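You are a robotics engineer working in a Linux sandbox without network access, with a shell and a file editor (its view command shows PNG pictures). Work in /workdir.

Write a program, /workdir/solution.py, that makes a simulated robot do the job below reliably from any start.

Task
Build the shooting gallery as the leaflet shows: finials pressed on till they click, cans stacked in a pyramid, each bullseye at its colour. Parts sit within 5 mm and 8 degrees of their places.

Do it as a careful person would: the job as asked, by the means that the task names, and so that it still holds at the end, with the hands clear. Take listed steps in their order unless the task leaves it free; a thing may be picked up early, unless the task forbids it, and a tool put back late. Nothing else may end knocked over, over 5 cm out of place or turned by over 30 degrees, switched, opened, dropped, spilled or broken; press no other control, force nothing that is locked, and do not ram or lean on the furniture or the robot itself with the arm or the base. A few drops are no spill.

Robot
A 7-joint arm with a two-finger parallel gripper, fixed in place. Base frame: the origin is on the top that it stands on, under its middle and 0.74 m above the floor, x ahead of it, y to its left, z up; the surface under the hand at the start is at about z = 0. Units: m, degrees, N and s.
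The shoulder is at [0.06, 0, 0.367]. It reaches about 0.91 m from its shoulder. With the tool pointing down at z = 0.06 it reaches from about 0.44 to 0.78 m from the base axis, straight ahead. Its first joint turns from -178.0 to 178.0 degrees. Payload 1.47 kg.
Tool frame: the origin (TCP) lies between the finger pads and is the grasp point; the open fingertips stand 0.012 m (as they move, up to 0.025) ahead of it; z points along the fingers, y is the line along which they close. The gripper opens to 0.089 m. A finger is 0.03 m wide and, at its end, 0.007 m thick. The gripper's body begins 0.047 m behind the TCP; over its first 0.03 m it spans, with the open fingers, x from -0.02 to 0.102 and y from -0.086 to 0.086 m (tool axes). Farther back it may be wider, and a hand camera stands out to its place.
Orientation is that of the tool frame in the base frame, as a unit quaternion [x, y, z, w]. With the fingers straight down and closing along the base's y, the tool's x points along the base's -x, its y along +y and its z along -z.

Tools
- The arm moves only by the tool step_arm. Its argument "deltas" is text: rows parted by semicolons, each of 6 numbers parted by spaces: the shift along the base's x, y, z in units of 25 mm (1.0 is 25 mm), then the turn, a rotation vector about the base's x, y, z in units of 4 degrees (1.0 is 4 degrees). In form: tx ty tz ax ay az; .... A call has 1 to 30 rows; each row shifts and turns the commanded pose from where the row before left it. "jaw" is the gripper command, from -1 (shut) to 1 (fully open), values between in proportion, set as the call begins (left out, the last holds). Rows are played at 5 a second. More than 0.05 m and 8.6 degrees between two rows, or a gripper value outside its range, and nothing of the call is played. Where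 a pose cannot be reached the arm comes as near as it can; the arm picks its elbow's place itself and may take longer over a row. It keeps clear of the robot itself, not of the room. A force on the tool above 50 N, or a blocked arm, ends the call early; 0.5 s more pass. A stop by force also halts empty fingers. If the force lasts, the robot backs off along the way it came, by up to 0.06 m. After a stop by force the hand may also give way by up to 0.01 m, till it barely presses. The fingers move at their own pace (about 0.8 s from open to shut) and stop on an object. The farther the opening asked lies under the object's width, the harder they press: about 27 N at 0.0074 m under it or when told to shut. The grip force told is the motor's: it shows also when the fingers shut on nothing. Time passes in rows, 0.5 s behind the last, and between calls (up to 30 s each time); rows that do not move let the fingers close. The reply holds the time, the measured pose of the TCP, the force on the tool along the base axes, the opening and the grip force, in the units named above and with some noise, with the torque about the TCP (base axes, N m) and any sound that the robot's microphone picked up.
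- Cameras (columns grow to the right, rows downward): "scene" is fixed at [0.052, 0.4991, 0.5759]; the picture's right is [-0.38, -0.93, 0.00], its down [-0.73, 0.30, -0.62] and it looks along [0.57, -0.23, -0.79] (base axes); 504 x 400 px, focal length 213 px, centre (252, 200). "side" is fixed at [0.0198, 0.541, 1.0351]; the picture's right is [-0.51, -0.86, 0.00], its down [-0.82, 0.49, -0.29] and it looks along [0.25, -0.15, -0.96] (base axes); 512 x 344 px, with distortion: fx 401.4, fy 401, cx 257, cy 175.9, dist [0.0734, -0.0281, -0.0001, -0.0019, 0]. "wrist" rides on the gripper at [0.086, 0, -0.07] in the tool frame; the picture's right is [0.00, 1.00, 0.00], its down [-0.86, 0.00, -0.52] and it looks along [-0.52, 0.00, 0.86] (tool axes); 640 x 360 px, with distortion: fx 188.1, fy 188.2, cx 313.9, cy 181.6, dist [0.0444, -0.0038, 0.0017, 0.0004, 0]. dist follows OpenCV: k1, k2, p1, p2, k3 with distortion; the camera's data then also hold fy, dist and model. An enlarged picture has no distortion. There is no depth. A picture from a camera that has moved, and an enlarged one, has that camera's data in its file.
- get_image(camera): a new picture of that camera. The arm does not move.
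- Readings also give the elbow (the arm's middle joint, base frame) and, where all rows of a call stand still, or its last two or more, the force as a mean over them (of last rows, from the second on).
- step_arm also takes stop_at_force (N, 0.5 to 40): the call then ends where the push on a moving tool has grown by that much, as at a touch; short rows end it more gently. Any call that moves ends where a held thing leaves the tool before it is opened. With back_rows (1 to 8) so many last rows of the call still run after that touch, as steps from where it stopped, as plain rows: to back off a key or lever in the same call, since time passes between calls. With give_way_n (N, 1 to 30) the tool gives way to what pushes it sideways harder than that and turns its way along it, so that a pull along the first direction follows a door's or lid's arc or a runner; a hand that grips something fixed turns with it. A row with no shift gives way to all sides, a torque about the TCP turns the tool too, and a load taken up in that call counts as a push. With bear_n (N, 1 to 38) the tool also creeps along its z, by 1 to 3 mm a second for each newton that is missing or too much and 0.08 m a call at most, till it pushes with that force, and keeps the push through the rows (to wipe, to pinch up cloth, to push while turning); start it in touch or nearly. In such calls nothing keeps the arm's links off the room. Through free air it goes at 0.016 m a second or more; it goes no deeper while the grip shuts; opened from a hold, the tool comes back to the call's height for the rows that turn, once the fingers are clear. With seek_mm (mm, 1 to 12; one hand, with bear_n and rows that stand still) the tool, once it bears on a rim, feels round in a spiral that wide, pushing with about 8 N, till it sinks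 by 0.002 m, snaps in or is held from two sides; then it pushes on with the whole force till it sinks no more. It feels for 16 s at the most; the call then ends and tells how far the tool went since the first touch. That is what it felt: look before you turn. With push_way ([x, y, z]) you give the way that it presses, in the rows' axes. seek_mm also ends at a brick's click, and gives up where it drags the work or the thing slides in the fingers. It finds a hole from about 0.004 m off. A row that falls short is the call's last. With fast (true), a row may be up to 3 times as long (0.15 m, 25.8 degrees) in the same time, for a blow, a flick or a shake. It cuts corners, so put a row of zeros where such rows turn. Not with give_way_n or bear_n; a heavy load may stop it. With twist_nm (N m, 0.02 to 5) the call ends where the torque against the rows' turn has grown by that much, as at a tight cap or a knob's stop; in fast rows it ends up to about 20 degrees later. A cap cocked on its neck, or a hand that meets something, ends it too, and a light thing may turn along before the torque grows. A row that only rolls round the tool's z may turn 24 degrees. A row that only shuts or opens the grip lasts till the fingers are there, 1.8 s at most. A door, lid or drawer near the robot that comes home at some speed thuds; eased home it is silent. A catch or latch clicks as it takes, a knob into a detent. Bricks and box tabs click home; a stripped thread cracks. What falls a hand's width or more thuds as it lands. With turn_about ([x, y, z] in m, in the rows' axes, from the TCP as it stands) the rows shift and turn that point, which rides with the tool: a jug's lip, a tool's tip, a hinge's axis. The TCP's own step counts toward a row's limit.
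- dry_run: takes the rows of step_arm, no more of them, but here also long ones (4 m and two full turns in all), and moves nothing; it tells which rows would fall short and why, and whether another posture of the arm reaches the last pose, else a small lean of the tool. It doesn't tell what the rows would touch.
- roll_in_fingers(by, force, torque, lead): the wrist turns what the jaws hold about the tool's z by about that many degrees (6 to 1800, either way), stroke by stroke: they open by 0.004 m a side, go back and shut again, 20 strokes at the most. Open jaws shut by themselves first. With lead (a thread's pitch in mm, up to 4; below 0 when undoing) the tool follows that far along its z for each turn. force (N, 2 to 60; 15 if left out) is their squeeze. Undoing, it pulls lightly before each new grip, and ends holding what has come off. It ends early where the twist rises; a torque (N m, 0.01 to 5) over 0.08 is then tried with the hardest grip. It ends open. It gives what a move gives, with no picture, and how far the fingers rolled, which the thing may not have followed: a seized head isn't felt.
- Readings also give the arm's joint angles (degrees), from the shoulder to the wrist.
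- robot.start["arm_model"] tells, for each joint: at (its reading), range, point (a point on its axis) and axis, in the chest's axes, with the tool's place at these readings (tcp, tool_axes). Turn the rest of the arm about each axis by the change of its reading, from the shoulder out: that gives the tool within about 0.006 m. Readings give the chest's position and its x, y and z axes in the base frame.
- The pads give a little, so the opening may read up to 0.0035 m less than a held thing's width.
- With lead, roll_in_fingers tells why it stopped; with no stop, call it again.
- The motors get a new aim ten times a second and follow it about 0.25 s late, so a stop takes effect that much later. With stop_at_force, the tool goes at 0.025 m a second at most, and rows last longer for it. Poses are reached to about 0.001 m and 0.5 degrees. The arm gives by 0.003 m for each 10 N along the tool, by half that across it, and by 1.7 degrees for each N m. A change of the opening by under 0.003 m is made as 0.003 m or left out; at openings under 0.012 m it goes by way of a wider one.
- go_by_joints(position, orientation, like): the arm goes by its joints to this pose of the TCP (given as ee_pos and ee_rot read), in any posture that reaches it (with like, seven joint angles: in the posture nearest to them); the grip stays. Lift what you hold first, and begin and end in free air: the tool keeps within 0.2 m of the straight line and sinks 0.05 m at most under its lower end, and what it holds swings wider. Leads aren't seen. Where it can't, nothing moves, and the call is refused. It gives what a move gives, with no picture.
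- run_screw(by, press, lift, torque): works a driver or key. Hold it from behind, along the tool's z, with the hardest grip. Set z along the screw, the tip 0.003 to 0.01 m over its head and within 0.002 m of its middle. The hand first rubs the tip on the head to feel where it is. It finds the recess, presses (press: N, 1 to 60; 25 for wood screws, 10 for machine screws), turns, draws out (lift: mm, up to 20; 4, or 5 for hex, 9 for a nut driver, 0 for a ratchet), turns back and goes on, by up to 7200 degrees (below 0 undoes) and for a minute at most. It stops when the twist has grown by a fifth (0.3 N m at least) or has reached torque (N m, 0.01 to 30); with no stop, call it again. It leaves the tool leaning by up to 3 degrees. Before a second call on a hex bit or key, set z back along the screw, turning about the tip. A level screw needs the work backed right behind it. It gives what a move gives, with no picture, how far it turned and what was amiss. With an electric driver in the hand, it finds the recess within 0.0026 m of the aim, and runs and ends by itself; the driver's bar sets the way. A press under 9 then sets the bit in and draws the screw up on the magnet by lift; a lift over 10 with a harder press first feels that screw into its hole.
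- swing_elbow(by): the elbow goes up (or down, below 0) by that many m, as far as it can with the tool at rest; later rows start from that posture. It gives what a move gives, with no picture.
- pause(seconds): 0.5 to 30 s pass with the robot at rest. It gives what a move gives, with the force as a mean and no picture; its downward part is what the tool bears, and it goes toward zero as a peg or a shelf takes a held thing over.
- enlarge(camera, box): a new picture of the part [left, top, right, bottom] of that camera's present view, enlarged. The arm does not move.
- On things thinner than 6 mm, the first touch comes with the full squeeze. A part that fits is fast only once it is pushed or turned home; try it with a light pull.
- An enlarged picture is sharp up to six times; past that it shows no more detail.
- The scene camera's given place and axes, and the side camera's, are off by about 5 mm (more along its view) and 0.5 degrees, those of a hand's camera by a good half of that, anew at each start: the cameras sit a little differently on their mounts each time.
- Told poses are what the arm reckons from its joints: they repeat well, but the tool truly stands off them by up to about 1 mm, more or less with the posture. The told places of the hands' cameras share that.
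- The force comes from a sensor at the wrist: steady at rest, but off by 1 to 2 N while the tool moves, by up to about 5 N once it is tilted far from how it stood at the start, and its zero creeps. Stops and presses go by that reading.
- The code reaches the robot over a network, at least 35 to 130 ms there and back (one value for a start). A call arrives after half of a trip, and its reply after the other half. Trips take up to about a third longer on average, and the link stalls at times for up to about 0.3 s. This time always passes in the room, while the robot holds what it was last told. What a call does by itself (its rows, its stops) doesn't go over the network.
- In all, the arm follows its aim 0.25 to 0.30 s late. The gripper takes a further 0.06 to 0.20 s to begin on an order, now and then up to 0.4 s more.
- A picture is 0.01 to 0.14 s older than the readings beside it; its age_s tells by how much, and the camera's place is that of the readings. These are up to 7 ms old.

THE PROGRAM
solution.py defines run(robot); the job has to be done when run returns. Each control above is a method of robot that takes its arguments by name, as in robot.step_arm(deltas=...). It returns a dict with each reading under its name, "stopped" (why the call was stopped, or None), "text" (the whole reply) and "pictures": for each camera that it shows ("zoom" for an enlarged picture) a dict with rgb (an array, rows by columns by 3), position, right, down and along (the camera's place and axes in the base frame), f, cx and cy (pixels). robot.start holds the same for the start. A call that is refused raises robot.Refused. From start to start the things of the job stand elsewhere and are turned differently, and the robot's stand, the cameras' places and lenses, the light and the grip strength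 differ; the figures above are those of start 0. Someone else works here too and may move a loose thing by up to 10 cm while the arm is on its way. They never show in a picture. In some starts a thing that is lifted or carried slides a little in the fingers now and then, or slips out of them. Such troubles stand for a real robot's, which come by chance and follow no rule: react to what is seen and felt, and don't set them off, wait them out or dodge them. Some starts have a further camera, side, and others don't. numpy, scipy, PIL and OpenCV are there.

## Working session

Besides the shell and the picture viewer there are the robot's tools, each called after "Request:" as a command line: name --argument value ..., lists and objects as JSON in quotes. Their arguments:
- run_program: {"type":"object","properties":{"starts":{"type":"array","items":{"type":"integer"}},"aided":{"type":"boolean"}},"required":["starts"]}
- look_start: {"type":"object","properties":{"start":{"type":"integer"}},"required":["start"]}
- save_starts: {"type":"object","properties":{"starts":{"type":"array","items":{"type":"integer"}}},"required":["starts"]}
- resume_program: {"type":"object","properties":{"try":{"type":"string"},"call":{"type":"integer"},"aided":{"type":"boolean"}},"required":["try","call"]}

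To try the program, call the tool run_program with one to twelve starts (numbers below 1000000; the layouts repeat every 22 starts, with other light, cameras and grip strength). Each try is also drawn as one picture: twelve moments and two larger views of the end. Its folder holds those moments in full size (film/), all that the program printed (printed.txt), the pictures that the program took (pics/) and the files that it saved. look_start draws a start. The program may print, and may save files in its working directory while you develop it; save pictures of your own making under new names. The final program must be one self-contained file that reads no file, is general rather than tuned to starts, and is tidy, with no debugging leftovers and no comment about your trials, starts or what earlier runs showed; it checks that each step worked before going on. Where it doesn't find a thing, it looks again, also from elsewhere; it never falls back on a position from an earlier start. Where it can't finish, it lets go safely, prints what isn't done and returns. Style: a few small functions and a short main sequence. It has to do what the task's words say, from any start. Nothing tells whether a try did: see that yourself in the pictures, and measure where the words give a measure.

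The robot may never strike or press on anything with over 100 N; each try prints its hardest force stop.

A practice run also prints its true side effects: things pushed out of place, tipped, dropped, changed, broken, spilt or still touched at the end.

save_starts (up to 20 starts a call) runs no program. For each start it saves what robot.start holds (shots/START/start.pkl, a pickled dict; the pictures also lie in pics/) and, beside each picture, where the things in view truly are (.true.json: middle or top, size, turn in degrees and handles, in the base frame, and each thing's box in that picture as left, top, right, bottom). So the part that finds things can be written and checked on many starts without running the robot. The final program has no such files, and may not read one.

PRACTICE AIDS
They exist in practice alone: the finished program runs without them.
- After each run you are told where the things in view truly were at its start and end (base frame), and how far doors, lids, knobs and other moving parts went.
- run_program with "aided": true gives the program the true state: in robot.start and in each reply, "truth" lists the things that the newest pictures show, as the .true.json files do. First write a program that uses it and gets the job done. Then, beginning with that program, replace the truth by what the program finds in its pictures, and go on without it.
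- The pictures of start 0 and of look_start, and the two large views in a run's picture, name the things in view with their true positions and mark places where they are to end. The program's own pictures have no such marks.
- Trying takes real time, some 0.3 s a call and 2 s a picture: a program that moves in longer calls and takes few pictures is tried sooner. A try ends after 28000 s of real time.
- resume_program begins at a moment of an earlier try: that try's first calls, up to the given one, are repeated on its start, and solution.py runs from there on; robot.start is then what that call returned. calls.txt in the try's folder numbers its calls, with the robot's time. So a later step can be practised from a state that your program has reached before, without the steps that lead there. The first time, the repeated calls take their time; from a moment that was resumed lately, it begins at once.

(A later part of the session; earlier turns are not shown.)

View /workdir/v/b.png

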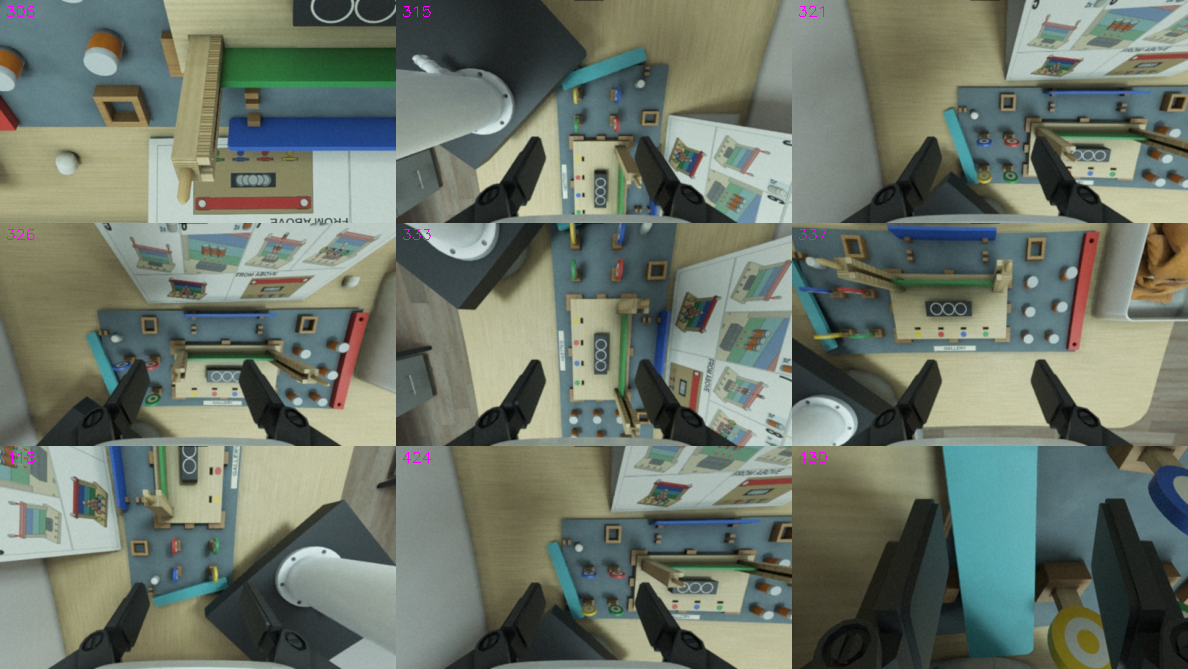

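View /workdir/v/a.png

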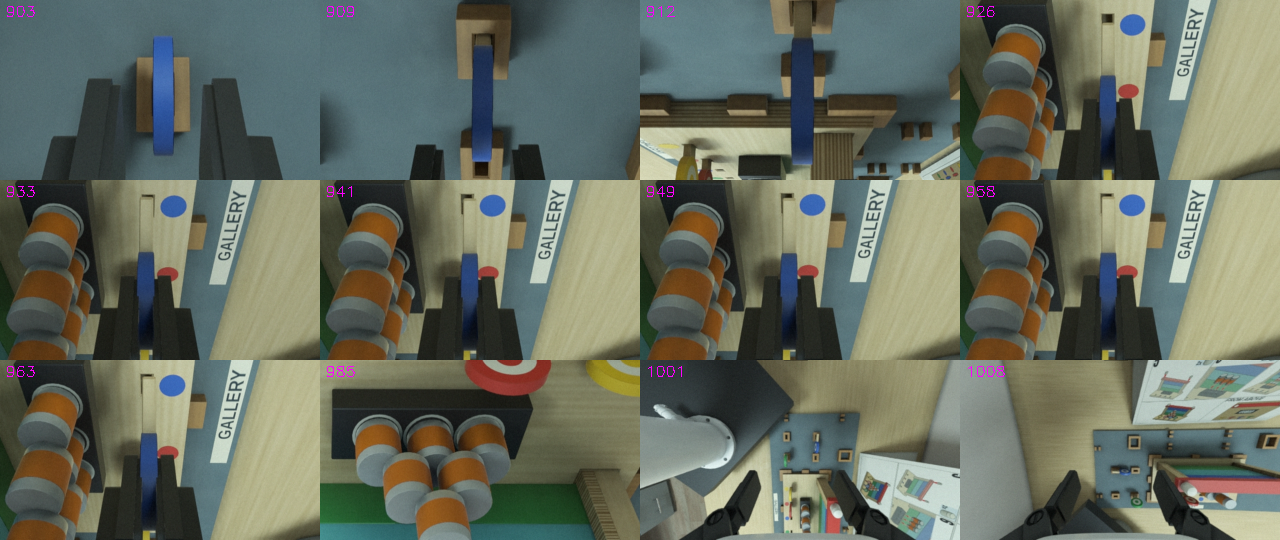

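```bash
cd /workdir && cat t52.py; cat dv.py; cat runs/041_start159/pics/249_zoom.json | head -c 900; echo; sed -n 1,290p src/i_plan.py
```

```text
from dv import *
import re
KINDS={k.name:k for k in (POST,SLAT,BEAM,FINIAL,CAN,BULLSEYE)}
def cases(d):
    out=[]; first=False
    for l in open(d+'/log.txt'):
        l=l.replace('np.float64','')
        m=re.match(r'\[(\d+)\] plan (\w+) (\w+) rest (\d).*grip \[(.*?)\]',l)
        if m: kind=m.group(2); rest=m.group(4); grip=motion(np.array(m.group(5).split(),float)); toseat=l.strip().endswith('seat')
        m=re.match(r'\[(\d+)\] closed \S+ \[(.*?)\]',l)
        if m: x,y,z=np.array(m.group(2).split(),float); first=True
        m=re.match(r'\[(\d+)\] in hand \[(.*?)\] \[(.*?)\]',l)
        if m:
            out.append(dict(n=int(m.group(1)),kind=KINDS[kind],rest=rest,held=at(x,0,z)@inv(grip),first=first,seat=toseat,d=np.array(m.group(2).split(),float),q=m.group(3))); first=False
    return out
def views_of(R,n):
    ns=[n]
    if R.log[n-2][2].get('pictures'): ns=[n-1,n]
    return [R.view(k) for k in ns]
if __name__=='__main__':
  for d,lo,hi in (('036_start141',190,230),('025_start7',183,183),('033_start134',191,191),('021_start30',183,183),('022_start39',218,218),('036_start141',297,297)):
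    R=Run('runs/'+d)
    for c in cases('runs/'+d):
        if not lo<=c['n']<=hi: continue
        views=views_of(R,c['n']); hand=views[0].hand; held=c['held']; shapes=c['kind'].rests[0].shapes
        pivot=at(*apply(hand,[0,0,8]))@turn(z=heading(hand[:,1])-90)
        print(d,c['n'],c['q'])
        for a in (-36,-24,-12,0,12,24,36):
            t=time.time(); p,q=fit(views,shapes,pivot@turn(y=a)@inv(pivot)@hand@held,SLIDES[-1],pivot)
            print('   ',a,difference(pivot,p@inv(hand@held)@pivot).round(1),round(q,2),sum(len(m.points) for m in gather(views,shapes,p,0.8)),'%.1fs'%(time.time()-t))
import build,pickle,glob,time,sys,json
exec(build.source("x/empty.py",dev=True).split("# ---------------------------------------------------------------- dev wrapper")[0])
from pk import mont
np.set_printoptions(precision=2,suppress=True,linewidth=170)
def survey_of(d):
    V,k,m=pickle.load(open(d if d.endswith('.pkl') else d+'/survey.pkl','rb'))
    return [View(p,c,h,[s.put(h) for s in (*finger_solids(89),box((-20,27),span(89),(70,165)))]) for p,c,h in V],k,m
def draw(v,shapes,pose,im=None):
    im=v.picture['rgb'].copy() if im is None else im
    for m in gather([v],shapes,pose,0.8):
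        s,ok=nearest_edges(m)
        for u,a,o in zip(m.pixels,s,ok): cv2.circle(im,tuple(np.rint(u).astype(int).tolist()),1,(0,255,0) if o and abs(a)<2.5*np.hypot(.12*m.scale,.5) else (255,0,255),-1)
    return im
SV=sorted(glob.glob('runs/00[78]*'))
import os
def load(d):
    start,log=pickle.load(open(d+'/calls.pkl','rb'))
    files=[f for f in sorted(glob.glob(d+'/pics/*.png'),key=lambda f:(int(os.path.basename(f).split('_')[0]),f)) if not os.path.basename(f).startswith('000_')]
    return start,log,files
class Refused(Exception): pass
class Replay:
    Refused=Refused
    def __init__(s,d): s.start,s.log,s.files=load(d); s.i=0; s.k=0
    def __getattr__(s,name):
        def call(**k):
            n,kw,r=s.log[s.i]; s.i+=1
            assert n==name,(s.i,n,name)
            if r.get('pictures'):
                r=dict(r,pictures={c:dict(p) for c,p in r['pictures'].items()})
                for c,p in r['pictures'].items(): p['rgb']=np.ascontiguousarray(cv2.imread(s.files[s.k])[...,::-1]); s.k+=1
            return r
        return call
class Run:
    def __init__(s,d):
        s.d=d; s.start,s.log,s.files=load(d); _,k,m=pickle.load(open(d+'/survey.pkl','rb'))
        s.arm=Arm(type('R',(),{'start':s.start})); s.arm.kit,s.arm.mount=k,m
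        s.pic={}; i=0
        for n,(name,kw,r) in enumerate(s.log,1):
            for c in (r.get('pictures') or {}): s.pic[n]=s.files[i]; i+=1
    def hand(s,n):
        s.arm.reading=next(r for _,_,r in s.log[n-1::-1] if 'ee_pos' in r and r['ee_pos'] is not None); return s.arm.hand
    def view(s,n):
        s.hand(n); p=dict(list(s.log[n-1][2]['pictures'].values())[0]); p['rgb']=np.ascontiguousarray(cv2.imread(s.pic[n])[...,::-1])
        return s.arm.wrist_view(p)
{"position": [0.5272, -0.0426, 0.3401], "right": [-0.7046, -0.7096, -0.0047], "down": [-0.639, 0.6316, 0.439], "along": [-0.3085, 0.3123, -0.8985], "f": 311.4, "cx": 323.1, "cy": 262.2, "age_s": 0.109}
# ---------------------------------------------------------------- choosing a grip

HOVER, SLACK, LONGEST_DROP = 35, 12, 10


@dataclass(eq=False)
class Plan:
    """A way to carry a part to a seat.

    pick:  the hand's pose as it closes
    grip:  its pose on the part from then on
    drop:  how far above the seat the part is let go
    slack: how much wider than the part the jaws are before the pick
    gape:  how much wider they open at the seat
    """
    cost: float
    part: Part
    pick: np.ndarray
    grip: np.ndarray
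    seat: Seat
    drop: float
    slack: float = SLACK
    gape: float = 4

    @property
    def width(self):
        return self.part.kind.width(self.grip)

    @property
    def sag(self):
        """How far the end of a slat or of the beam may come to hang down if it turns in the fingers."""
        kind = self.part.kind
        return 0.45 * np.abs(coordinates(self.grip, kind.skin)[0]).max() if kind in (SLAT, BEAM) else 0


def release_opening(width, gape=4):
    return max(width + gape, 13)


def way_out(hand):
    """The direction in which the hand leaves a part: upward, or along the fingers if these lie level."""
    return hand[:3, 2] if tilt(hand) > 70 else np.array([0, 0, 1])


def reach_cost(arm, hand):
    """How awkward a pose of the hand is for the arm."""
    spare, swing = min(arm.spare(at(z=rise) @ hand) for rise in (0, 60)), abs(arm.swing(hand))
    if spare < 0 or swing > 158:
        return np.inf
    straight = np.clip((20 - arm.bend(hand)) / 7, 0, 4) if tilt(hand) > 20 else 0
    return 2 * np.exp(-spare / 12) + (swing / 135) ** 6 + swing / 900 + (tilt(hand) / 65) ** 4 + straight


def room_cost(arm, hand, width, opening, solids, limit):
    """How tight it is for the hand to come down to a pose, and whether its camera's sight is blocked."""
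    clouds = hand_cloud(round(width)), hand_cloud(round(opening))
    if min(clearance(apply(hand, points), GROUND, radii) for points, radii in clouds) < 0.8:
        return np.inf
    way = way_out(hand)
    line = np.linspace(apply(hand, MOUNT[:3, 3]) + HOVER * way, hand[:3, 3] + 20 * way, 25)
    (points, radii), gap, blind = clouds[1], arm.forearm_gap(hand, solids), 2.5 * (clearance(line, solids) < 6)
    for rise in (0, 12, 25, 45, 70, 110):
        if gap >= 1 and blind + 6 * np.exp(-gap / 2) < limit:
            gap = min(gap, clearance(apply(hand, points) + rise * way, solids, radii))
    return blind + 6 * np.exp(-gap / 2) if gap >= 1 else np.inf


def best_hand(bench, part, hands, width, opening, limit):
    """The cost and the number of the best of these hand poses, if it costs less than the limit."""
    solids, best = bench.solids(part), (limit, None)
    for cost, number in sorted((reach_cost(bench.arm, hand), n) for n, hand in enumerate(hands)):
        if cost < best[0]:
            cost += room_cost(bench.arm, hands[number], width, opening, solids, best[0] - cost)
            best = (cost, number) if cost < best[0] else best
    return best


@lru_cache
def grip_options(kind, rest):
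    """The grips on a part: cost, slack, the pose as it is made, and the pose once the part lies square in the jaws.

    Askew jaws stay higher, to keep off the ground, but on a wide, flat part they go deeper, to catch both its edges.
    """
    options = []
    for (tips, cost), roll, slack in product(rest.grips, rest.rolls, (SLACK, SLACK / 2)):
        width = kind.width(inv(rest.pose) @ tips)
        hand = tips @ at(z=-finger_rise(width))
        lever = -width / 2 if width > 30 else (width + slack) / 2
        askew = moved(hand, [0, 0, abs(np.radians(roll)) * lever, roll, 0, 0])
        options.append((cost + (abs(roll) + SLACK - slack) / 2.5, slack, inv(rest.pose) @ askew, inv(rest.pose) @ hand))
    return sorted(options, key=lambda option: option[0])


def releases(kind, grip, seats, longest_drop):
    """The seats with the hand poses at which the part can be let go there, raised if the fingers need it."""
    hands = seats[0].pose @ np.array(kind.turns) @ grip
    found, floor = [], ground(seats[0].pose[:3, 3])
    for number in np.flatnonzero((np.abs(hands[:, 2, 1]) < 0.02) & (hands[:, 2, 2] > 0.42)):
        fingers = apply(hands[number], hand_cloud(round(kind.width(grip)))[0])
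        drop = max(0, floor + 1.5 - fingers[:, 2].min()) if longest_drop else 0
        found += [(seat, drop, seat.pose @ kind.turns[number] @ grip) for seat in seats if drop <= longest_drop]
    return found


def choose_grip(bench, part, pose, seats, longest_drop=0):
    """The best plan that takes the part from this pose to one of the seats, or None."""
    kind, plan, limit, starts = part.kind, None, 14, part.kind.alike(pose)
    for cost, slack, askew, grip in grip_options(kind, kind.rest(pose)):
        if cost >= limit or not seats:
            break
        picks = [start @ askew for start in starts]
        ends = releases(kind, grip, seats, longest_drop) if any(bench.arm.spare(pick) >= 0 for pick in picks) else []
        if not ends:
            continue
        width, cost, picks = kind.width(grip), cost + min(drop for _, drop, _ in ends) / 5, bench.untried(picks)
        first, pick = best_hand(bench, part, picks, width, width + slack, limit - cost)
        if pick is None:
            continue
        hands = [at(z=drop) @ hand for _, drop, hand in ends]
        second, end = best_hand(bench, part, hands, width, release_opening(width), limit - cost - first)
        if end is not None:
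            (seat, drop, hand), limit = ends[end], cost + first + second
            plan = Plan(limit, part, picks[pick], inv(seat.pose) @ hand, seat, drop, slack)
    return plan


def spaced(points, gap):
    """The points without those that lie near an earlier one."""
    chosen = []
    for point in points:
        if all(norm(point - other) > gap for other in chosen):
            chosen.append(point)
    return chosen


def stopovers(bench, part, rest):
    """Free places, on the mat or in front of it, at which the part could rest this way for a moment."""
    spots = corners(range(-300, 301, 20), [-175, *range(-90, 141, 20)], [0])
    spots[:, 2], solids = ground(spots), bench.solids(part, but=[TABLE, MAT])
    room = np.min([solid.distance(spots + [0, 0, 8]) for solid in solids], axis=0)
    costs = [norm(spot - part.pose[:3, 3]) / 500 - min(gap, 45) / 20
             + abs(norm((spot - bench.arm.shoulder)[:2]) - 480) / 300 for spot, gap in zip(spots, room)]
    poses = [at(*spot) @ turn(z=yaw) @ rest.pose
             for spot in spaced(spots[np.argsort(costs)], 70)[:6] for yaw in range(0, 360, 45)[:len(rest.yaws)]]
    return [Seat(part.kind, part.colour, pose) for pose, cloud in zip(poses, map(part.kind.cloud, poses))
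            if clearance(cloud, solids) > 8 and np.ptp(ground(cloud)) == 0]


def tipping_plan(bench, part, pose):
    """A plan that sets the part down at a stopover, as much nearer to upright as it can, or None."""
    rests = part.kind.rests[:part.kind.rests.index(part.kind.rest(pose))]
    plans = (choose_grip(bench, part, pose, stopovers(bench, part, rest), LONGEST_DROP) for rest in rests)
    return next(filter(None, plans), None)


def next_move(bench, part, pose, seat):
    """A plan that takes the part to its seat, or else tips it up at a stopover, or None.

    A slat that lies flat is laid across the posts, where its faces can be reached. A bullseye is stood in a holder.
    """
    if plan := choose_grip(bench, part, pose, [seat]):
        return plan
    if part.kind is BULLSEYE:
        return choose_grip(bench, part, pose, bench.free_slots(BULLSEYE))
    if part.kind is SLAT:
        return choose_grip(bench, part, pose, [Seat(SLAT, part.colour, ACROSS_POSTS)])
    return tipping_plan(bench, part, pose)


def detour(bench, part, seat, dearest=np.inf):
    """A plan that moves the part, as it lies, to a stopover from which it is easy to go on, or None."""
    spots, limit = stopovers(bench, part, part.kind.rest(part.pose)), 7
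    while limit < dearest and (plan := choose_grip(bench, part, part.pose, spots)) and plan.cost < dearest:
        onward, limit = next_move(bench, part, plan.seat.pose, seat), limit + 0.25
        if onward and onward.cost < limit:
            return plan
        spots.remove(plan.seat)


def fetch_plan(bench, part):
    """A plan that brings a stray part in, and tips it up if that is no harder."""
    seat = next(seat for seat in bench.seats if seat.kind is part.kind and not seat.part)
    plans = list(filter(None, [tipping_plan(bench, part, part.pose), detour(bench, part, seat)]))
    if not plans:
        raise NoRoom("there is no way to grip it")
    return min(plans, key=lambda plan: max(plan.cost, 9))


def holder_plan(bench, part):
    """A plan that returns a part to a holder."""
    if plan := choose_grip(bench, part, part.pose, bench.free_slots(part.kind)):
        return plan
    raise NoRoom("there is no way to put it aside")


def make_plan(bench, seat):
    """A plan for the nearest part that suits the seat, or for the one that bars the way to a stray finial.

    If need be, the part is first moved to where it is handier.
    """
    near = [*bench.strays(), seat][0].pose[:3, 3]
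    parts = sorted(bench.loose(seat.kind, seat.colour), key=lambda part: norm(part.pose[:3, 3] - near))
    if not parts:
        raise Trouble("none was found")
    for part in parts:
        if plan := next_move(bench, part, part.pose, seat):
            return part.kind in (FINIAL, CAN) and detour(bench, part, seat, plan.cost - 2) or plan
    for part in parts:
        if plan := detour(bench, part, seat):
            return plan
    raise NoRoom("there is no way to grip it")


def pinch_options(cloud):
    """Yields the costs, hand poses and widths of grips across a long part, however it is rolled."""
    for yaw, shift, lean, roll in product(ANY_WAY, range(-105, 106, 15), (-25, 0, 25), range(-30, 31, 10)):
        frame = axis_frame(cloud) @ turn(z=yaw) @ at(shift) @ turn(x=roll) @ turn(y=lean)
        x, y, z = coordinates(frame, cloud)
        y, z = y[np.abs(x) < 8], z[np.abs(x) < 8]
        for bite in (10, 5, 2.5) if x.min() < -12 and x.max() > 12 else ():
            low = min(z[y < y.min() + 0.7].max(), z[y > y.max() - 0.7].max()) - bite - finger_rise(np.ptp(y))
            cost = abs(shift) / 60 + abs(lean) / 40 + abs(roll) / 20 + 8 / bite
            yield cost, frame @ at(0, y.min() + np.ptp(y) / 2, low), np.ptp(y)


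def pinch_plan(bench, part):
    """A plan that takes a long part just as it lies, and lets it topple flat at a stopover."""
    kind, cloud, limit, picks = part.kind, part.kind.cloud(part.pose), 14, []
    for cost, hand, width in sorted(pinch_options(cloud), key=lambda option: option[0]) if kind in LONG else ():
        if cost < limit:
            room, number = best_hand(bench, part, bench.untried([hand]), width, width + SLACK, limit - cost)
            limit, picks = (limit, picks) if number is None else (cost + room, [hand])
    poses = [kind.stance(spot.pose) @ at(z=38) @ turn(x=roll) @ inv(axis_frame(cloud)) @ part.pose
             for spot in stopovers(bench, part, kind.rests[-1]) for roll in (-30, 30)]
    for pick in picks:
        grip = inv(part.pose) @ pick
        _, number = best_hand(bench, part, [pose @ grip for pose in poses], kind.width(grip), kind.width(grip) + 40, 14)
        if number is not None:
            return Plan(limit, part, pick, grip, Seat(kind, part.colour, poses[number]), 0, gape=40)
    raise NoRoom("there is no way to grip it")


def drag_shifts(bench, part):
    """Straight ways on which a part could slide, those that end with the most room round it first."""
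    cloud, costs = part.kind.cloud(part.pose), {}
    frame = levelled(axis_frame(cloud))
    walls = [solid for solid in bench.solids(part, but=()) if solid.bounds[1][2] > cloud[:, 2].min() + 3]
    for yaw in range(0, 360, 15):
        for run in range(15, 240, 15):
            end = frame @ turn(z=yaw) @ at(run)
            shift = end[:3, 3] - frame[:3, 3]
            gaps = np.min([solid.distance(cloud[::3] + shift) for solid in walls], axis=0)
            if gaps.min() < -2.5 or ground(end[:3, 3]) < ground(frame[:3, 3]) or abs(end[1, 3]) > 300:
                break
            costs[tuple(shift)] = run / 25 - gaps.clip(0, 45).mean() - min(bench.arm.spare(end), 40) / 5
    return spaced(np.array(sorted(costs, key=costs.get)), 25)


def drag_plan(bench, part):
    """The hand's first and last pose as its shut fingertips drag a part to where it can be gripped."""
    kind, cloud, rest, hands = part.kind, part.kind.cloud(part.pose), part.kind.rest(part.pose), []
    along = coordinates(levelled(axis_frame(cloud)), cloud)[0]
    for strip in filter(len, (cloud[np.abs(along - offset) < 5] for offset in range(-90, 91, 45))):
        top = at(*strip[strip[:, 2] > strip[:, 2].max() - 5].mean(0))
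        hands += [top @ turn(z=yaw) @ turn(y=lean) @ at(-PAD * np.sign(lean))
                  for yaw in range(0, 360, 30) for lean in (0, -15, 15, -35, 35, -55, 55)]
    solids, spots, ways = bench.solids(part), stopovers(bench, part, rest), []

    def cost(hand):
        return reach_cost(bench.arm, hand) + room_cost(bench.arm, hand, 0, 0, solids, 14) + tilt(hand) / 20

    hands = list(takewhile(lambda hand: cost(hand) < 14, sorted(hands, key=cost)))[:30]
    for shift in drag_shifts(bench, part)[:12]:
        steps = [at(*step) for step in np.linspace(0 * shift, shift, 7)[1:]]
        hand = next((hand for hand in hands if all(cost(step @ hand) < 14 for step in steps)), None)
        if hand is not None:
            ways.append((hand, at(*shift) @ hand))
            end = at(*shift) @ levelled(kind.stance(part.pose))
            end[2, 3] = ground(end[:3, 3])
            if choose_grip(bench, part, end @ rest.pose, spots):
                return ways[-1]
    if not ways:
        raise NoRoom("there is no way to drag it clear")
    return ways[0]
```

```bash
cd /workdir && cat src/b_vision.py src/d_arm.py
```

```text
# ---------------------------------------------------------------- pictures

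TONES = np.array([[1 / 3, 1, 0.5], [1 / 3, -1, 0.5], [1 / 3, 0, -1]], np.float32)


def tones(rgb):
    """Brightness, redness and yellowness."""
    return np.asarray(rgb, np.float32) @ TONES


def hues(values):
    """Redness and yellowness as shares of the brightness."""
    return values[..., 1:] / (values[..., :1] + 10)


def told_camera(picture):
    pose = at(*1000 * np.asarray(picture["position"]))
    axes = np.column_stack([picture["right"], picture["down"], picture["along"]])
    pose[:3, :3] = Rotation.from_matrix(axes).as_matrix()
    return pose


class View:
    """A picture, the pose of its camera, and the solids that may block the sight."""

    def __init__(self, picture, camera, hand=None, blockers=()):
        self.picture, self.camera, self.hand, self.blockers = picture, camera, hand, list(blockers)
        self.size = np.array(picture["rgb"].shape[1::-1])

    @cached_property
    def tones(self):
        return tones(cv2.GaussianBlur(self.picture["rgb"].astype(np.float32), (0, 0), 1.0))

    def project(self, points, camera=None):
        lens = self.picture
        x, y, depth = coordinates(self.camera if camera is None else camera, points)
        x, y = np.clip(np.array([x, y]) / np.maximum(depth, 1), -3, 3)
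        if "dist" in lens:
            k1, k2, p1, p2, _ = lens["dist"]
            r = x * x + y * y
            gain = 1 + k1 * r + k2 * r * r
            x, y = x * gain + 2 * p1 * x * y + p2 * (r + 2 * x * x), y * gain + 2 * p2 * x * y + p1 * (r + 2 * y * y)
        return np.stack([lens["cx"] + lens["f"] * x - 0.5, lens["cy"] + lens.get("fy", lens["f"]) * y - 0.5], -1)

    def scale(self, points):
        """Pixels per mm at these points."""
        return self.picture["f"] / np.maximum((points - self.camera[:3, 3]) @ self.camera[:3, 2], 1)

    def sees(self, points):
        columns, rows = np.moveaxis(self.project(points), -1, 0)
        seen = (columns > 3) & (columns < self.size[0] - 4) & (rows > 3) & (rows < self.size[1] - 4)
        inside = points[seen]
        seen[seen] = ~np.any([solid.hides(self.camera[:3, 3], inside) for solid in self.blockers], axis=0)
        return seen

    def mask(self, solid):
        """The pixels that a solid covers."""
        hull = cv2.convexHull(np.rint(self.project(solid.skin(60))).astype(np.int32))
        return cv2.fillConvexPoly(np.zeros(self.size[::-1], np.uint8), hull, 1) > 0

    def sample(self, pixels):
        where = [pixels[..., 1], pixels[..., 0]]
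        return np.stack([map_coordinates(self.tones[..., i], where, order=1, mode="nearest") for i in range(3)], -1)


def level_grid(xs, ys, z, step):
    x, y = np.meshgrid(np.arange(*xs, step), np.arange(*ys, step))
    return np.stack([x, y, np.full(x.shape, z)], -1).astype(float)


# ---------------------------------------------------------------- fitting outlines to pictures

@dataclass
class Shape:
    """The hull of some points, and the kind of edge it shows: bright, dark, colour or any.

    only(points, eye) tells which points of the outline can be seen from the eye.
    """
    points: np.ndarray
    edge: str
    only: object = None


@dataclass
class Marks:
    """Points of an outline, their outward directions in a view, and the edge strength along those."""
    view: View
    points: np.ndarray
    pixels: np.ndarray
    normals: np.ndarray
    strength: np.ndarray
    scale: float


def outline(view, shape, pose):
    """Visible points on the shape's outline, and the outward direction at each in the picture."""
    pixels = view.project(apply(pose, shape.points))
    hull = cv2.convexHull(pixels.astype(np.float32), returnPoints=False)[:, 0]
    hull = np.r_[hull, hull[0]]
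    sides = np.diff(pixels[hull], axis=0)
    way = np.r_[0, np.cumsum(norm(sides, axis=1))]
    stations = np.arange(2, way[-1], np.clip(way[-1] / 120, 5, 12))
    side = np.searchsorted(way, stations) - 1
    first, last = shape.points[hull[side]], shape.points[hull[side + 1]]
    share = (stations - way[side]) / np.diff(way)[side]
    near, far = view.scale(apply(pose, first)), view.scale(apply(pose, last))
    points = first + (last - first) * (share * far / (share * far + (1 - share) * near))[:, None]
    normals = sides[side][:, ::-1] * [1, -1] / np.diff(way)[side][:, None]
    keep = view.sees(apply(pose, points))
    if shape.only is not None:
        keep &= shape.only(points, apply(inv(pose), view.camera[:3, 3]))
    return points[keep], normals[keep]


def shown(views, shapes, pose):
    """Whether enough of the outlines is in sight to judge by."""
    return sum(len(outline(view, shape, pose)[0]) for view, shape in product(views, shapes)) >= 12


def edge_strength(view, pixels, normals, reach, edge):
    steps = np.arange(-reach - 1, reach + 2)[None, :, None]
    across = pixels[:, None] + steps * normals[:, None]
    along = 2 * normals[:, None, ::-1] * [1, -1]
    values = sum(view.sample(across + k * along) for k in (-1, 0, 1)) / 3
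    change = values[:, :-2] - values[:, 2:]
    around = cv2.blur(values, (9, 1))[:, 1:-1]
    light = change[..., 0] / (around[..., 0] + 10)
    colour = norm(change[..., 1:] - hues(around) * change[..., :1], axis=-1) / (around[..., 0] + 10)
    return {"bright": light.clip(0), "dark": (-light).clip(0), "colour": colour,
            "any": np.hypot(light, colour)}[edge]


def gather(views, shapes, pose, reach):
    marks = []
    for view, shape in product(views, shapes):
        points, normals = outline(view, shape, pose)
        if len(points):
            placed = apply(pose, points)
            pixels, scale = view.project(placed), float(np.median(view.scale(placed)))
            strength = edge_strength(view, pixels, normals, int(np.clip(reach * scale, 3, 200)), shape.edge)
            marks.append(Marks(view, points, pixels, normals, strength, scale))
    return marks


def sensitivity(mark, pose, frame):
    """How far each mark moves outward, in pixels, for each of the six motions of the frame."""
    local = inv(frame) @ pose
    shifted = [mark.view.project(apply(frame @ motion(step) @ local, mark.points)) for step in np.eye(6) * 0.05]
    return ((np.array(shifted) - mark.pixels) * mark.normals).sum(-1).T / 0.05


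def nearest_edges(mark):
    """The strongest edge at each mark, in pixels outward, and whether it is distinct."""
    rows, reach = np.arange(len(mark.points)), mark.strength.shape[1] // 2
    best = mark.strength[:, 1:-1].argmax(1) + 1
    before, peak, after = (mark.strength[rows, best + k] for k in (-1, 0, 1))
    fine = np.clip((after - before) / (2 * np.maximum(2 * peak - before - after, 1e-6)), -1, 1)
    return best - reach + fine, (peak > 0.035) & (peak >= before) & (peak >= after)


def search_step(marks, slopes, offset, spread, blur, random):
    """The best of many random motions, judged on edges that are blurred by so many mm."""
    count = sum(len(m.points) for m in marks)
    weight = sum((s / m.scale).T @ (s / m.scale) for m, s in zip(marks, slopes)) / count
    root = np.linalg.cholesky(inv(weight / (1.6 * blur) ** 2 + np.diag(spread ** -2)))
    tries = np.r_[np.zeros((1, 6)), random.uniform(-2, 2, (1500, 6)) @ root.T]
    score = -0.008 * (((offset + tries) / spread) ** 2).sum(1)
    for mark, slope in zip(marks, slopes):
        width, reach = max(blur * mark.scale, 1.5), mark.strength.shape[1] // 2
        bump = -0.5 * (np.arange(-int(1.5 * width), int(1.5 * width) + 1)[None] / width) ** 2
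        merit = grey_dilation(mark.strength / (mark.strength + 0.08), structure=bump, mode="constant")
        index = np.clip(np.rint(tries @ slope.T).astype(int) + reach, 0, 2 * reach)
        score += merit[np.arange(len(slope)), index].sum(1) / count
    return tries[score.argmax()]


def polish_step(marks, slopes, offset, spread):
    """A robust least-squares motion, and the share of marks that lie on an edge.

    Blur makes outlines swell or shrink a little, so that is solved for as well.
    """
    found = [nearest_edges(mark) for mark in marks]
    units = [np.hypot(0.12 * mark.scale, 0.5) for mark in marks]
    slope = np.concatenate([np.c_[s, np.ones(len(s))] / unit for s, unit in zip(slopes, units)])
    gap = np.concatenate([shift / unit for (shift, _), unit in zip(found, units)])
    distinct = np.concatenate([flag for _, flag in found])
    step, offset, spread = np.zeros(7), np.r_[offset, 0], np.r_[spread, 0.4]
    for _ in range(6):
        weight = 0.2 * distinct / (1 + ((gap - slope @ step) / 2) ** 2) ** 2
        step = np.linalg.solve((slope.T * weight) @ slope + np.diag(spread ** -2),
                               (slope.T * weight) @ gap - offset / spread ** 2)
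    return step[:6], np.mean(distinct & (np.abs(gap - slope @ step) < 2.5))


def fit(views, shapes, pose, spread, frame=None):
    """Moves the shapes from a guessed pose onto the edges in the views.

    spread tells how far off the guess may be, along and about the axes of the frame.
    Returns the pose and the share of the visible outline that was found.
    """
    spread, offset = np.maximum(np.array(spread, float), 1e-3), np.zeros(6)
    frame = pose if frame is None else frame
    local, random, quality = inv(frame) @ pose, np.random.default_rng(0), 0.0
    widest = max(spread[:3].max() / 1.6, 1.0)
    for blur in [*np.geomspace(widest, 0.3, 5), 0, 0, 0]:
        marks = gather(views, shapes, frame @ local, max(6 * blur, 0.8))
        if sum(len(m.points) for m in marks) < 12:
            return pose, 0.0
        slopes = [sensitivity(mark, frame @ local, frame) for mark in marks]
        if blur:
            step = search_step(marks, slopes, offset, spread, blur, random)
        else:
            step, quality = polish_step(marks, slopes, offset, spread)
        frame, offset = frame @ motion(step), offset + step
    return frame @ local, quality


# ---------------------------------------------------------------- the arm

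TOOL = at(z=25) @ turn(x=180)
MOUNT = at(86, 0, 95) @ turn(y=31.08) @ turn(z=-90) @ turn(x=180)
WIDEST, STILL = 88.8, "0 0 0 0 0 0"
SHOULDER, UPPER_ARM, FOREARM, NEAREST, FARTHEST = np.array([60.0, 0.0, 367.0]), 298, 351, 155, 647
MAST = cylinder(40, (100, 1100), -105, 170)
STAND = [box(span(140), (-132, 215), (68, 100)), cylinder(85, (0, 68)), cylinder(80, (100, 480), 60), MAST]


def finger_rise(opening):
    """The fingertips move on an arc: how far they stand back at this opening."""
    return (opening / 2 - 10) ** 2 / 91


def finger_solids(opening):
    half, rise = opening / 2, finger_rise(opening)
    pieces = [(PAD, 0, 7.5, 0, 39), (9, 7.5, 13.5, 8, 39), (14, 4, 17, 39, 72)]
    return [box(span(x), (side * (half + inner), side * (half + outer)), (rise + low, rise + high))
            for side in (-1, 1) for x, inner, outer, low, high in pieces]


@lru_cache
def hand_cloud(opening):
    """Points on the hand, with the radius of the ball that each stands for."""
    half, rise = opening / 2, finger_rise(opening)
    elbow = [np.interp(opening, [6, 25, 40, 89], values) for values in ([56, 65, 70, 87], [64, 68, 72, 92])]
    joints = np.array([(half + 15, rise + 42), (half + 26, rise + 55), elbow, (52, elbow[1] + 30)])
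    link = np.concatenate([np.linspace(a, b, 6) for a, b in zip(joints, joints[1:])])
    fine = [solid.skin(6) for solid in finger_solids(opening)]
    fine += [np.c_[np.full(len(link), x), side * link[:, 0], link[:, 1]] for x in (-7, 7) for side in (-1, 1)]
    fine.append(box(span(14), span(14), span(14)).put(at(92, 0, 107) @ turn(y=36)).skin(7))
    coarse = [box((-20, 27), span(52), (72, 105)), box((-33, 37), span(52), (105, 165)),
              box((-58, -30), span(18), (105, 147)), box((35, 90), span(6), (120, 150))]
    fine, coarse = np.concatenate(fine), np.concatenate([solid.skin(13) for solid in coarse])
    wrist = np.linspace([0, 0, 190], [0, 0, 340], 6)
    return np.r_[fine, coarse, wrist], np.repeat([0, 2, 55], [len(fine), len(coarse), len(wrist)])


class Arm:
    """The robot, moved and read in the kit frame."""

    def __init__(self, robot):
        self.robot, self.reading, self.kit = robot, robot.start, np.eye(4)
        self.lens = robot.start["pictures"]["wrist"]
        self.mount, self.heard = MOUNT, ""

    @property
    def hand(self):
        tool = at(*1000 * np.asarray(self.reading["ee_pos"]))
        tool[:3, :3] = Rotation.from_quat(self.reading["ee_rot"]).as_matrix()
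        return inv(self.kit) @ tool @ inv(TOOL)

    @property
    def opening(self):
        return 1000 * self.reading["opening"]

    @property
    def shoulder(self):
        return (SHOULDER - self.kit[:3, 3]) @ self.kit[:3, :3]

    def joints(self, hand):
        """The middle of the wrist, which lies beside the hand's axis, and that of the elbow, when it is on top."""
        x, y, _ = coordinates(hand, self.shoulder)
        wrist = apply(hand, [76 * x / np.hypot(x, y), 76 * y / np.hypot(x, y), 272])
        x, y, z = wrist - self.shoulder
        length, level = norm([x, y, z]), np.hypot(x, y)
        cosine = (UPPER_ARM ** 2 + length ** 2 - FOREARM ** 2) / (2 * UPPER_ARM * length)
        rise = np.arctan2(z, level) + np.arccos(np.clip(cosine, -1, 1))
        upper_arm = np.array([x / level * np.cos(rise), y / level * np.cos(rise), np.sin(rise)])
        return wrist, self.shoulder + UPPER_ARM * upper_arm

    def spare(self, hand):
        """How far the arm is from being stretched, from being folded, and from having its elbow at the mast."""
        wrist, elbow = self.joints(hand)
        length = norm(wrist - self.shoulder)
        return min(FARTHEST - length, length - NEAREST, MAST.distance(apply(self.kit, elbow)) - 108)

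    def bend(self, hand):
        """How far the hand is bent down from the forearm's line. Near 0, the wrist may flip over."""
        wrist, elbow = self.joints(hand)
        over = np.cross(turn(z=self.outward(hand) + 90)[:3, 0], elbow - wrist)
        return np.degrees(np.arcsin(hand[:3, 2] @ over / norm(over)))

    def forearm_gap(self, hand, solids, drift=0):
        """The room round the forearm, if the elbow may drift sideways by so many degrees.

        The forearm bulges to one side at the wrist. It comes low only if the hand leans.
        """
        if tilt(hand) < 22:
            return 30
        wrist, elbow = self.joints(hand)
        bulge = 0.9 * np.cross(hand[:3, 2], wrist - hand[:3, 3])
        axis = (wrist - self.shoulder) / norm(wrist - self.shoulder)
        middles = [apply(motion([*wrist, *axis * angle]), (elbow - wrist) / 2) for angle in {-drift, 0, drift}]
        points = np.concatenate([[wrist], *(np.linspace(wrist + bulge, middle, 7) for middle in middles)])
        return clearance(points, [solid for solid in solids if solid.bounds[1][2] < 300], 52)

    def within_reach(self, hand, margin=0):
        """The pose, shifted toward or away from the shoulder if it is too far or too near."""
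        way = turn(z=self.outward(hand))[:3, 0]
        poses = (at(*shift * way) @ hand for shift in sorted(range(-400, 400, 4), key=abs))
        return next((pose for pose in poses if self.spare(pose) >= margin), hand)

    def outward(self, hand):
        return heading(apply(hand, [0, 0, 272]) - self.shoulder)

    def swing(self, hand):
        """How far the camera is turned away from pointing outward. The last joint ends at 175 degrees."""
        return wrap(self.outward(hand) - heading(hand[:, 0]))

    def between(self, start, end, spacing):
        """Poses along the straight line, turning the way that the last joint allows."""
        yaws = [heading(start[:, 0]), heading(end[:, 0])]
        yaw = wrap(self.outward(end) - self.outward(start)) - self.swing(end) + self.swing(start)
        leans = [turn(z=-angle) @ at(*-pose[:3, 3]) @ pose for angle, pose in zip(yaws, (start, end))]
        lean, shift = difference(*leans), end[:3, 3] - start[:3, 3]
        count = int(np.ceil(max(norm(shift) / spacing, (abs(yaw) + norm(lean)) / min(spacing / 3, 8), 1)))
        return [at(*start[:3, 3] + share * shift) @ turn(z=yaws[0] + share * yaw) @ motion(share * lean) @ leans[0]
                for share in np.arange(1, count + 1) / count]

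    def rows(self, poses):
        tools, rows = [self.kit @ pose @ TOOL for pose in [self.hand, *poses]], []
        for step in map(difference, tools, tools[1:]):
            count = int(max(norm(step[:3]) / 45, norm(step[3:]) / 8)) + 1
            rows += [" ".join(f"{value:.4f}" for value in step / count / np.repeat([25, 4], 3))] * count
        return rows

    def play(self, rows, **options):
        """Returns why the robot stopped early, if it did."""
        for first in range(0, len(rows), 30):
            try:
                self.reading = self.robot.step_arm(deltas=";".join(rows[first:first + 30]), **options)
            except self.robot.Refused as refusal:
                return f"refused a move: {refusal}"
            self.heard += self.reading.get("heard") or ""
            if self.reading["stopped"]:
                return self.reading["stopped"]

    def follow(self, poses, **options):
        return self.play(self.rows([*poses, poses[-1]]), **options)

    def move(self, hand, spacing=30, **options):
        return self.follow(self.between(self.hand, hand, spacing), **options)

    def settle(self, hand, point):
        """Corrects the pose in small steps until this point of the hand frame is where it should be."""
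        for _ in range(3):
            if norm(apply(self.hand, point) - apply(hand, point)) > 0.45:
                self.follow([hand])

    def take_posture(self, hand, joints):
        """Goes by the joints to a pose close by, with joint angles like these."""
        tool = self.kit @ hand @ TOOL
        with suppress(self.robot.Refused):
            self.reading = self.robot.go_by_joints(position=(tool[:3, 3] / 1000).tolist(),
                                                   orientation=Rotation.from_matrix(tool[:3, :3]).as_quat().tolist(),
                                                   like=list(map(float, joints)))

    def untwist(self):
        """Turns the camera outward, with the elbow on top and the wrist in mid-range. This takes free air."""
        hand = at(*self.hand[:3, 3]) @ turn(z=self.outward(self.hand))
        self.take_posture(hand, [heading(self.kit @ hand[:, 0]), -10, 0, 125, 0, 60, 0])
        print('untwisted', np.round(self.reading["joint angles"]), self.reading['t'])  # dev

    def raise_elbow(self):
        """The elbow drifts sideways as the arm moves. Brings it back on top, in small steps, with the hand at rest."""
        for _ in range(12):
            joints = np.array(self.reading["joint angles"])
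            step = np.clip(joints[2], -25, 25)
            if abs(step) < 12:
                return
            joints[[0, 2]] += step, -step
            self.take_posture(self.hand, joints)
            print('elbow', joints.round(), np.round(self.reading["joint angles"]), self.reading['t'])  # dev
            if abs(self.reading["joint angles"][2]) > abs(joints[2] + step) - 2:
                return

    def reaches(self, hand):
        """Asks the robot whether it can go straight to this pose."""
        return "would fall short" not in self.robot.dry_run(deltas=";".join(self.rows([hand])))

    def open_to(self, opening):
        self.play([STILL] * 3, jaw=float(np.clip(2 * opening / WIDEST - 1, -1, 1)))

    def holds(self, width):
        return self.reading["finger_force"] > 8 and min(width - 4, 0.6 * width) < self.opening < width + 3

    def wrist_view(self, picture):
        hand = self.hand
        hand[:3, :3] = (inv(self.kit) @ told_camera(picture) @ inv(MOUNT))[:3, :3]
        palm = box((-20, 27), span(self.opening / 2 + 45), (70, 165))
        blockers = [solid.put(hand) for solid in (*finger_solids(self.opening + 1), palm)]
        return View(picture, hand @ self.mount, hand, blockers)

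    def look(self, points=None):
        """A picture from the hand's camera, enlarged round the points if any are given."""
        size = np.array(self.lens["rgb"].shape[1::-1])
        if points is not None:
            pixels = View(self.lens, self.hand @ self.mount).project(points).clip(0, size)
            half = size * np.clip(((np.ptp(pixels, axis=0) + 16) / size).max(), 1 / 6, 1) / 2
            middle = np.clip((pixels.min(0) + pixels.max(0)) / 2, half, size - half)
        if points is None or half[0] > 0.4 * size[0]:
            return self.wrist_view(self.robot.get_image(camera="wrist")["pictures"]["wrist"])
        frame = [int(value) for value in np.r_[middle - half, middle + half]]
        return self.wrist_view(self.robot.enlarge(camera="wrist", box=frame)["pictures"]["zoom"])
```

```bash
cd /workdir && cat dev_tail.py; cat x/frame.py; cat mk_res.py | head -40; ls x; grep -n "enlarge" runs/041_start159/calls.txt | sed -n 28,60p | tr '\n' ';'
```

```text
# ---------------------------------------------------------------- dev wrapper
import pickle as _pk, builtins as _b, traceback as _tb, time as _time
np.set_printoptions(precision=2, suppress=True, linewidth=170)
_run = run
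_log = []
_file = None
def print(*a, **k):
    if _file:
        _b.print(f'[{len(_log)}]', *a, file=_file, flush=True)
        if str(a[0]).startswith(('Trouble', 'Not done', 'The shoot')): _b.print(f'[{len(_log)}]', *a)
    else: _b.print(f'[{len(_log)}]', *a)
_shots = {}
def _shot(views, shapes, pose, again=False):
    for i, v in enumerate(views):
        name = 'o%04d.jpg' % (len(_log) - len(views) + 1 + i)
        im = _shots[name] if again else v.picture['rgb'].copy()
        for m in gather([v], shapes, pose, 0.8):
            s, ok = nearest_edges(m)
            for u, a, o in zip(m.pixels, s, ok): cv2.circle(im, tuple(np.rint(u).astype(int).tolist()), 1, (0, 255, 0) if o and abs(a) < 2.5 * np.hypot(.12 * m.scale, .5) else (255, 0, 255), -1)
        _shots[name] = im; cv2.imwrite(name, im[..., ::-1])
def _strip(r):
    r = dict(r)
    if r.get('pictures'): r['pictures'] = {c: {k: v for k, v in p.items() if k != 'rgb'} for c, p in r['pictures'].items()}
    return r
class _Rec:
    def __init__(s, robot): s.r, s.start, s.Refused = robot, robot.start, robot.Refused
    def __getattr__(s, name):
        def call(**k):
            try: r = getattr(s.r, name)(**k)
            except s.Refused as e:
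                _log.append((name, k, {'refused': str(e)})); print('REFUSED', name, e); raise
            _log.append((name, k, _strip(r)))
            odd = {a: b for a, b in r.items() if a not in ('text', 'pictures', 'truth', 'elbow', 'chest position', 'chest axes', 'ee_rot', 'ee_pos', 't', 'wrist_force', 'mean force', 'torque', 'opening', 'finger_force', 'joint angles', 'every row is in reach', "joints allow a turn about the tool's z of") and b is not None}
            odd = {a: str(b)[:70] for a, b in odd.items() if not (a.startswith('stopped in') or 'it has an f' in a or a in ('taken', 'stops so far') or 'as much as was asked' in str(b))}
            if odd: print('  !', name, odd)
            return r
        return call
def run(robot):
    global _file
    _file = open('log.txt', 'w'); t = _time.time()
    try: _run(_Rec(robot))
    except Exception: print(_tb.format_exc()); _b.print(_tb.format_exc()[-600:])
    finally:
        _pk.dump((robot.start, _log), open('calls.pkl', 'wb'))
        _b.print('calls', len(_log), 'pictures', sum(bool(r.get('pictures')) for _, _, r in _log), 'real s', round(_time.time() - t))
# ---------------------------------------------------------------- the job

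def work(bench):
    """One round: finds the loose parts and fills the free seats in order, until something goes wrong."""
    try:
        bench.take_stock()
        if bench.next_seat().rounds > 1:
            dislodge(bench, bench.next_seat())
        while bench.next_seat():
            fetch_strays(bench)
            build(bench, bench.next_seat())
    except Trouble as trouble:
        seat = bench.next_seat()
        print(f"Trouble with the {seat.colour} {seat.kind.name}: {trouble}")
        let_go(bench.arm)
    with suppress(Trouble):
        audit(bench)


def run(robot):
    arm = Arm(robot)
    try:
        board_view = find_board(arm)
        calibrate(arm)
    except Trouble as trouble:
        print(f"Nothing was built: {trouble}")
        return
    bench = Bench(arm, board_view)
    while (seat := bench.next_seat()) and seat.rounds < 8:
        seat.rounds += 1
        work(bench)
    missing = [f"{seat.colour} {seat.kind.name}" for seat in bench.seats if not seat.part]
    print("Not done: " + ", ".join(missing) if missing else "The shooting gallery is built.")


Bench.next_seat = lambda self: next((seat for seat in self.seats[:6] if not seat.part), None)
import pickle,sys,numpy as np
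n=int(sys.argv[1])
_,k,m=pickle.load(open('runs/036_start141/survey.pkl','rb'))
s=open('src/z_main.py').read()+f'''

def run(robot):
    robot.start = dict(robot.start, pictures=robot.get_image(camera="wrist")["pictures"])
    arm = Arm(robot)
    arm.kit, arm.mount = np.array({k.tolist()}), np.array({m.tolist()})
    arm.move(at(z=340 - arm.hand[2, 3]) @ arm.hand, jaw=1)
    arm.move(viewpoint(arm, 0, 0, 365, [arm.outward(np.eye(4))]), 40)
    arm.raise_elbow()
    bench = Bench(arm, arm.look())
    first = [Part(SLAT, c, at(x, y) @ turn(z=a)) for c, x, y, a in (("blue", 1, 162, 0), ("green", 1, 122, 0), ("teal", -335, 23, 90))]
    first += [Part(POST, "wood", at(x, 135)) for x in (-210, 210)] + [Part(BULLSEYE, "red", at(x, y)) for x in (-274, -203) for y in (35, -65)]
    bench.holders = [solid.put(part.pose) for part in first for solid in part.kind.holder]
    bench.slots = [slot(part) for part in first if part.kind in (SLAT, BULLSEYE)]
    for seat in bench.seats[:{n}]:
        seat.part = Part(seat.kind, seat.colour, seat.pose)
        bench.parts.append(seat.part)
    audit(bench)
    print('Trouble audit', [bool(seat.part) for seat in bench.seats[:6]])
    Bench.next_seat = lambda self: next((seat for seat in self.seats[:6] if not seat.part), None)
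    while (seat := bench.next_seat()) and seat.rounds < 3:
        seat.rounds += 1
        work(bench)
    print('The shoot', [bool(seat.part) for seat in bench.seats[:6]])
'''
open('x/res.py','w').write(s)
drop.py
drop_tail.py
dropslat.py
empty.py
flip.py
flip_tail.py
frame.py
frame_tail.py
hold.py
hold_tail.py
pivot.py
pivot_tail.py
res.py
small.py
small_tail.py
survey.py
149:149 317.1 s enlarge;160:160 332.8 s enlarge;161:161 332.9 s enlarge;170:170 352.6 s enlarge;176:176 363.8 s enlarge;177:177 363.9 s enlarge;188:188 378.6 s enlarge;189:189 378.7 s enlarge;201:201 405.3 s enlarge;207:207 422.3 s enlarge;208:208 422.3 s enlarge;219:219 439.5 s enlarge;220:220 439.6 s enlarge;227:227 453.3 s enlarge;228:228 453.3 s enlarge;233:233 465.7 s enlarge;234:234 465.8 s enlarge;241:241 480.3 s enlarge;242:242 480.4 s enlarge;246:246 492.1 s enlarge;247:247 492.2 s enlarge;251:251 503.8 s enlarge;252:252 503.9 s enlarge;271:271 551.0 s enlarge;272:272 551.3 s enlarge;279:279 571.4 s enlarge;285:285 580.5 s enlarge;290:290 586.0 s enlarge;296:296 595.3 s enlarge;300:300 602.3 s enlarge;304:304 606.9 s enlarge;308:308 611.3 s enlarge;312:312 615.7 s enlarge;
```

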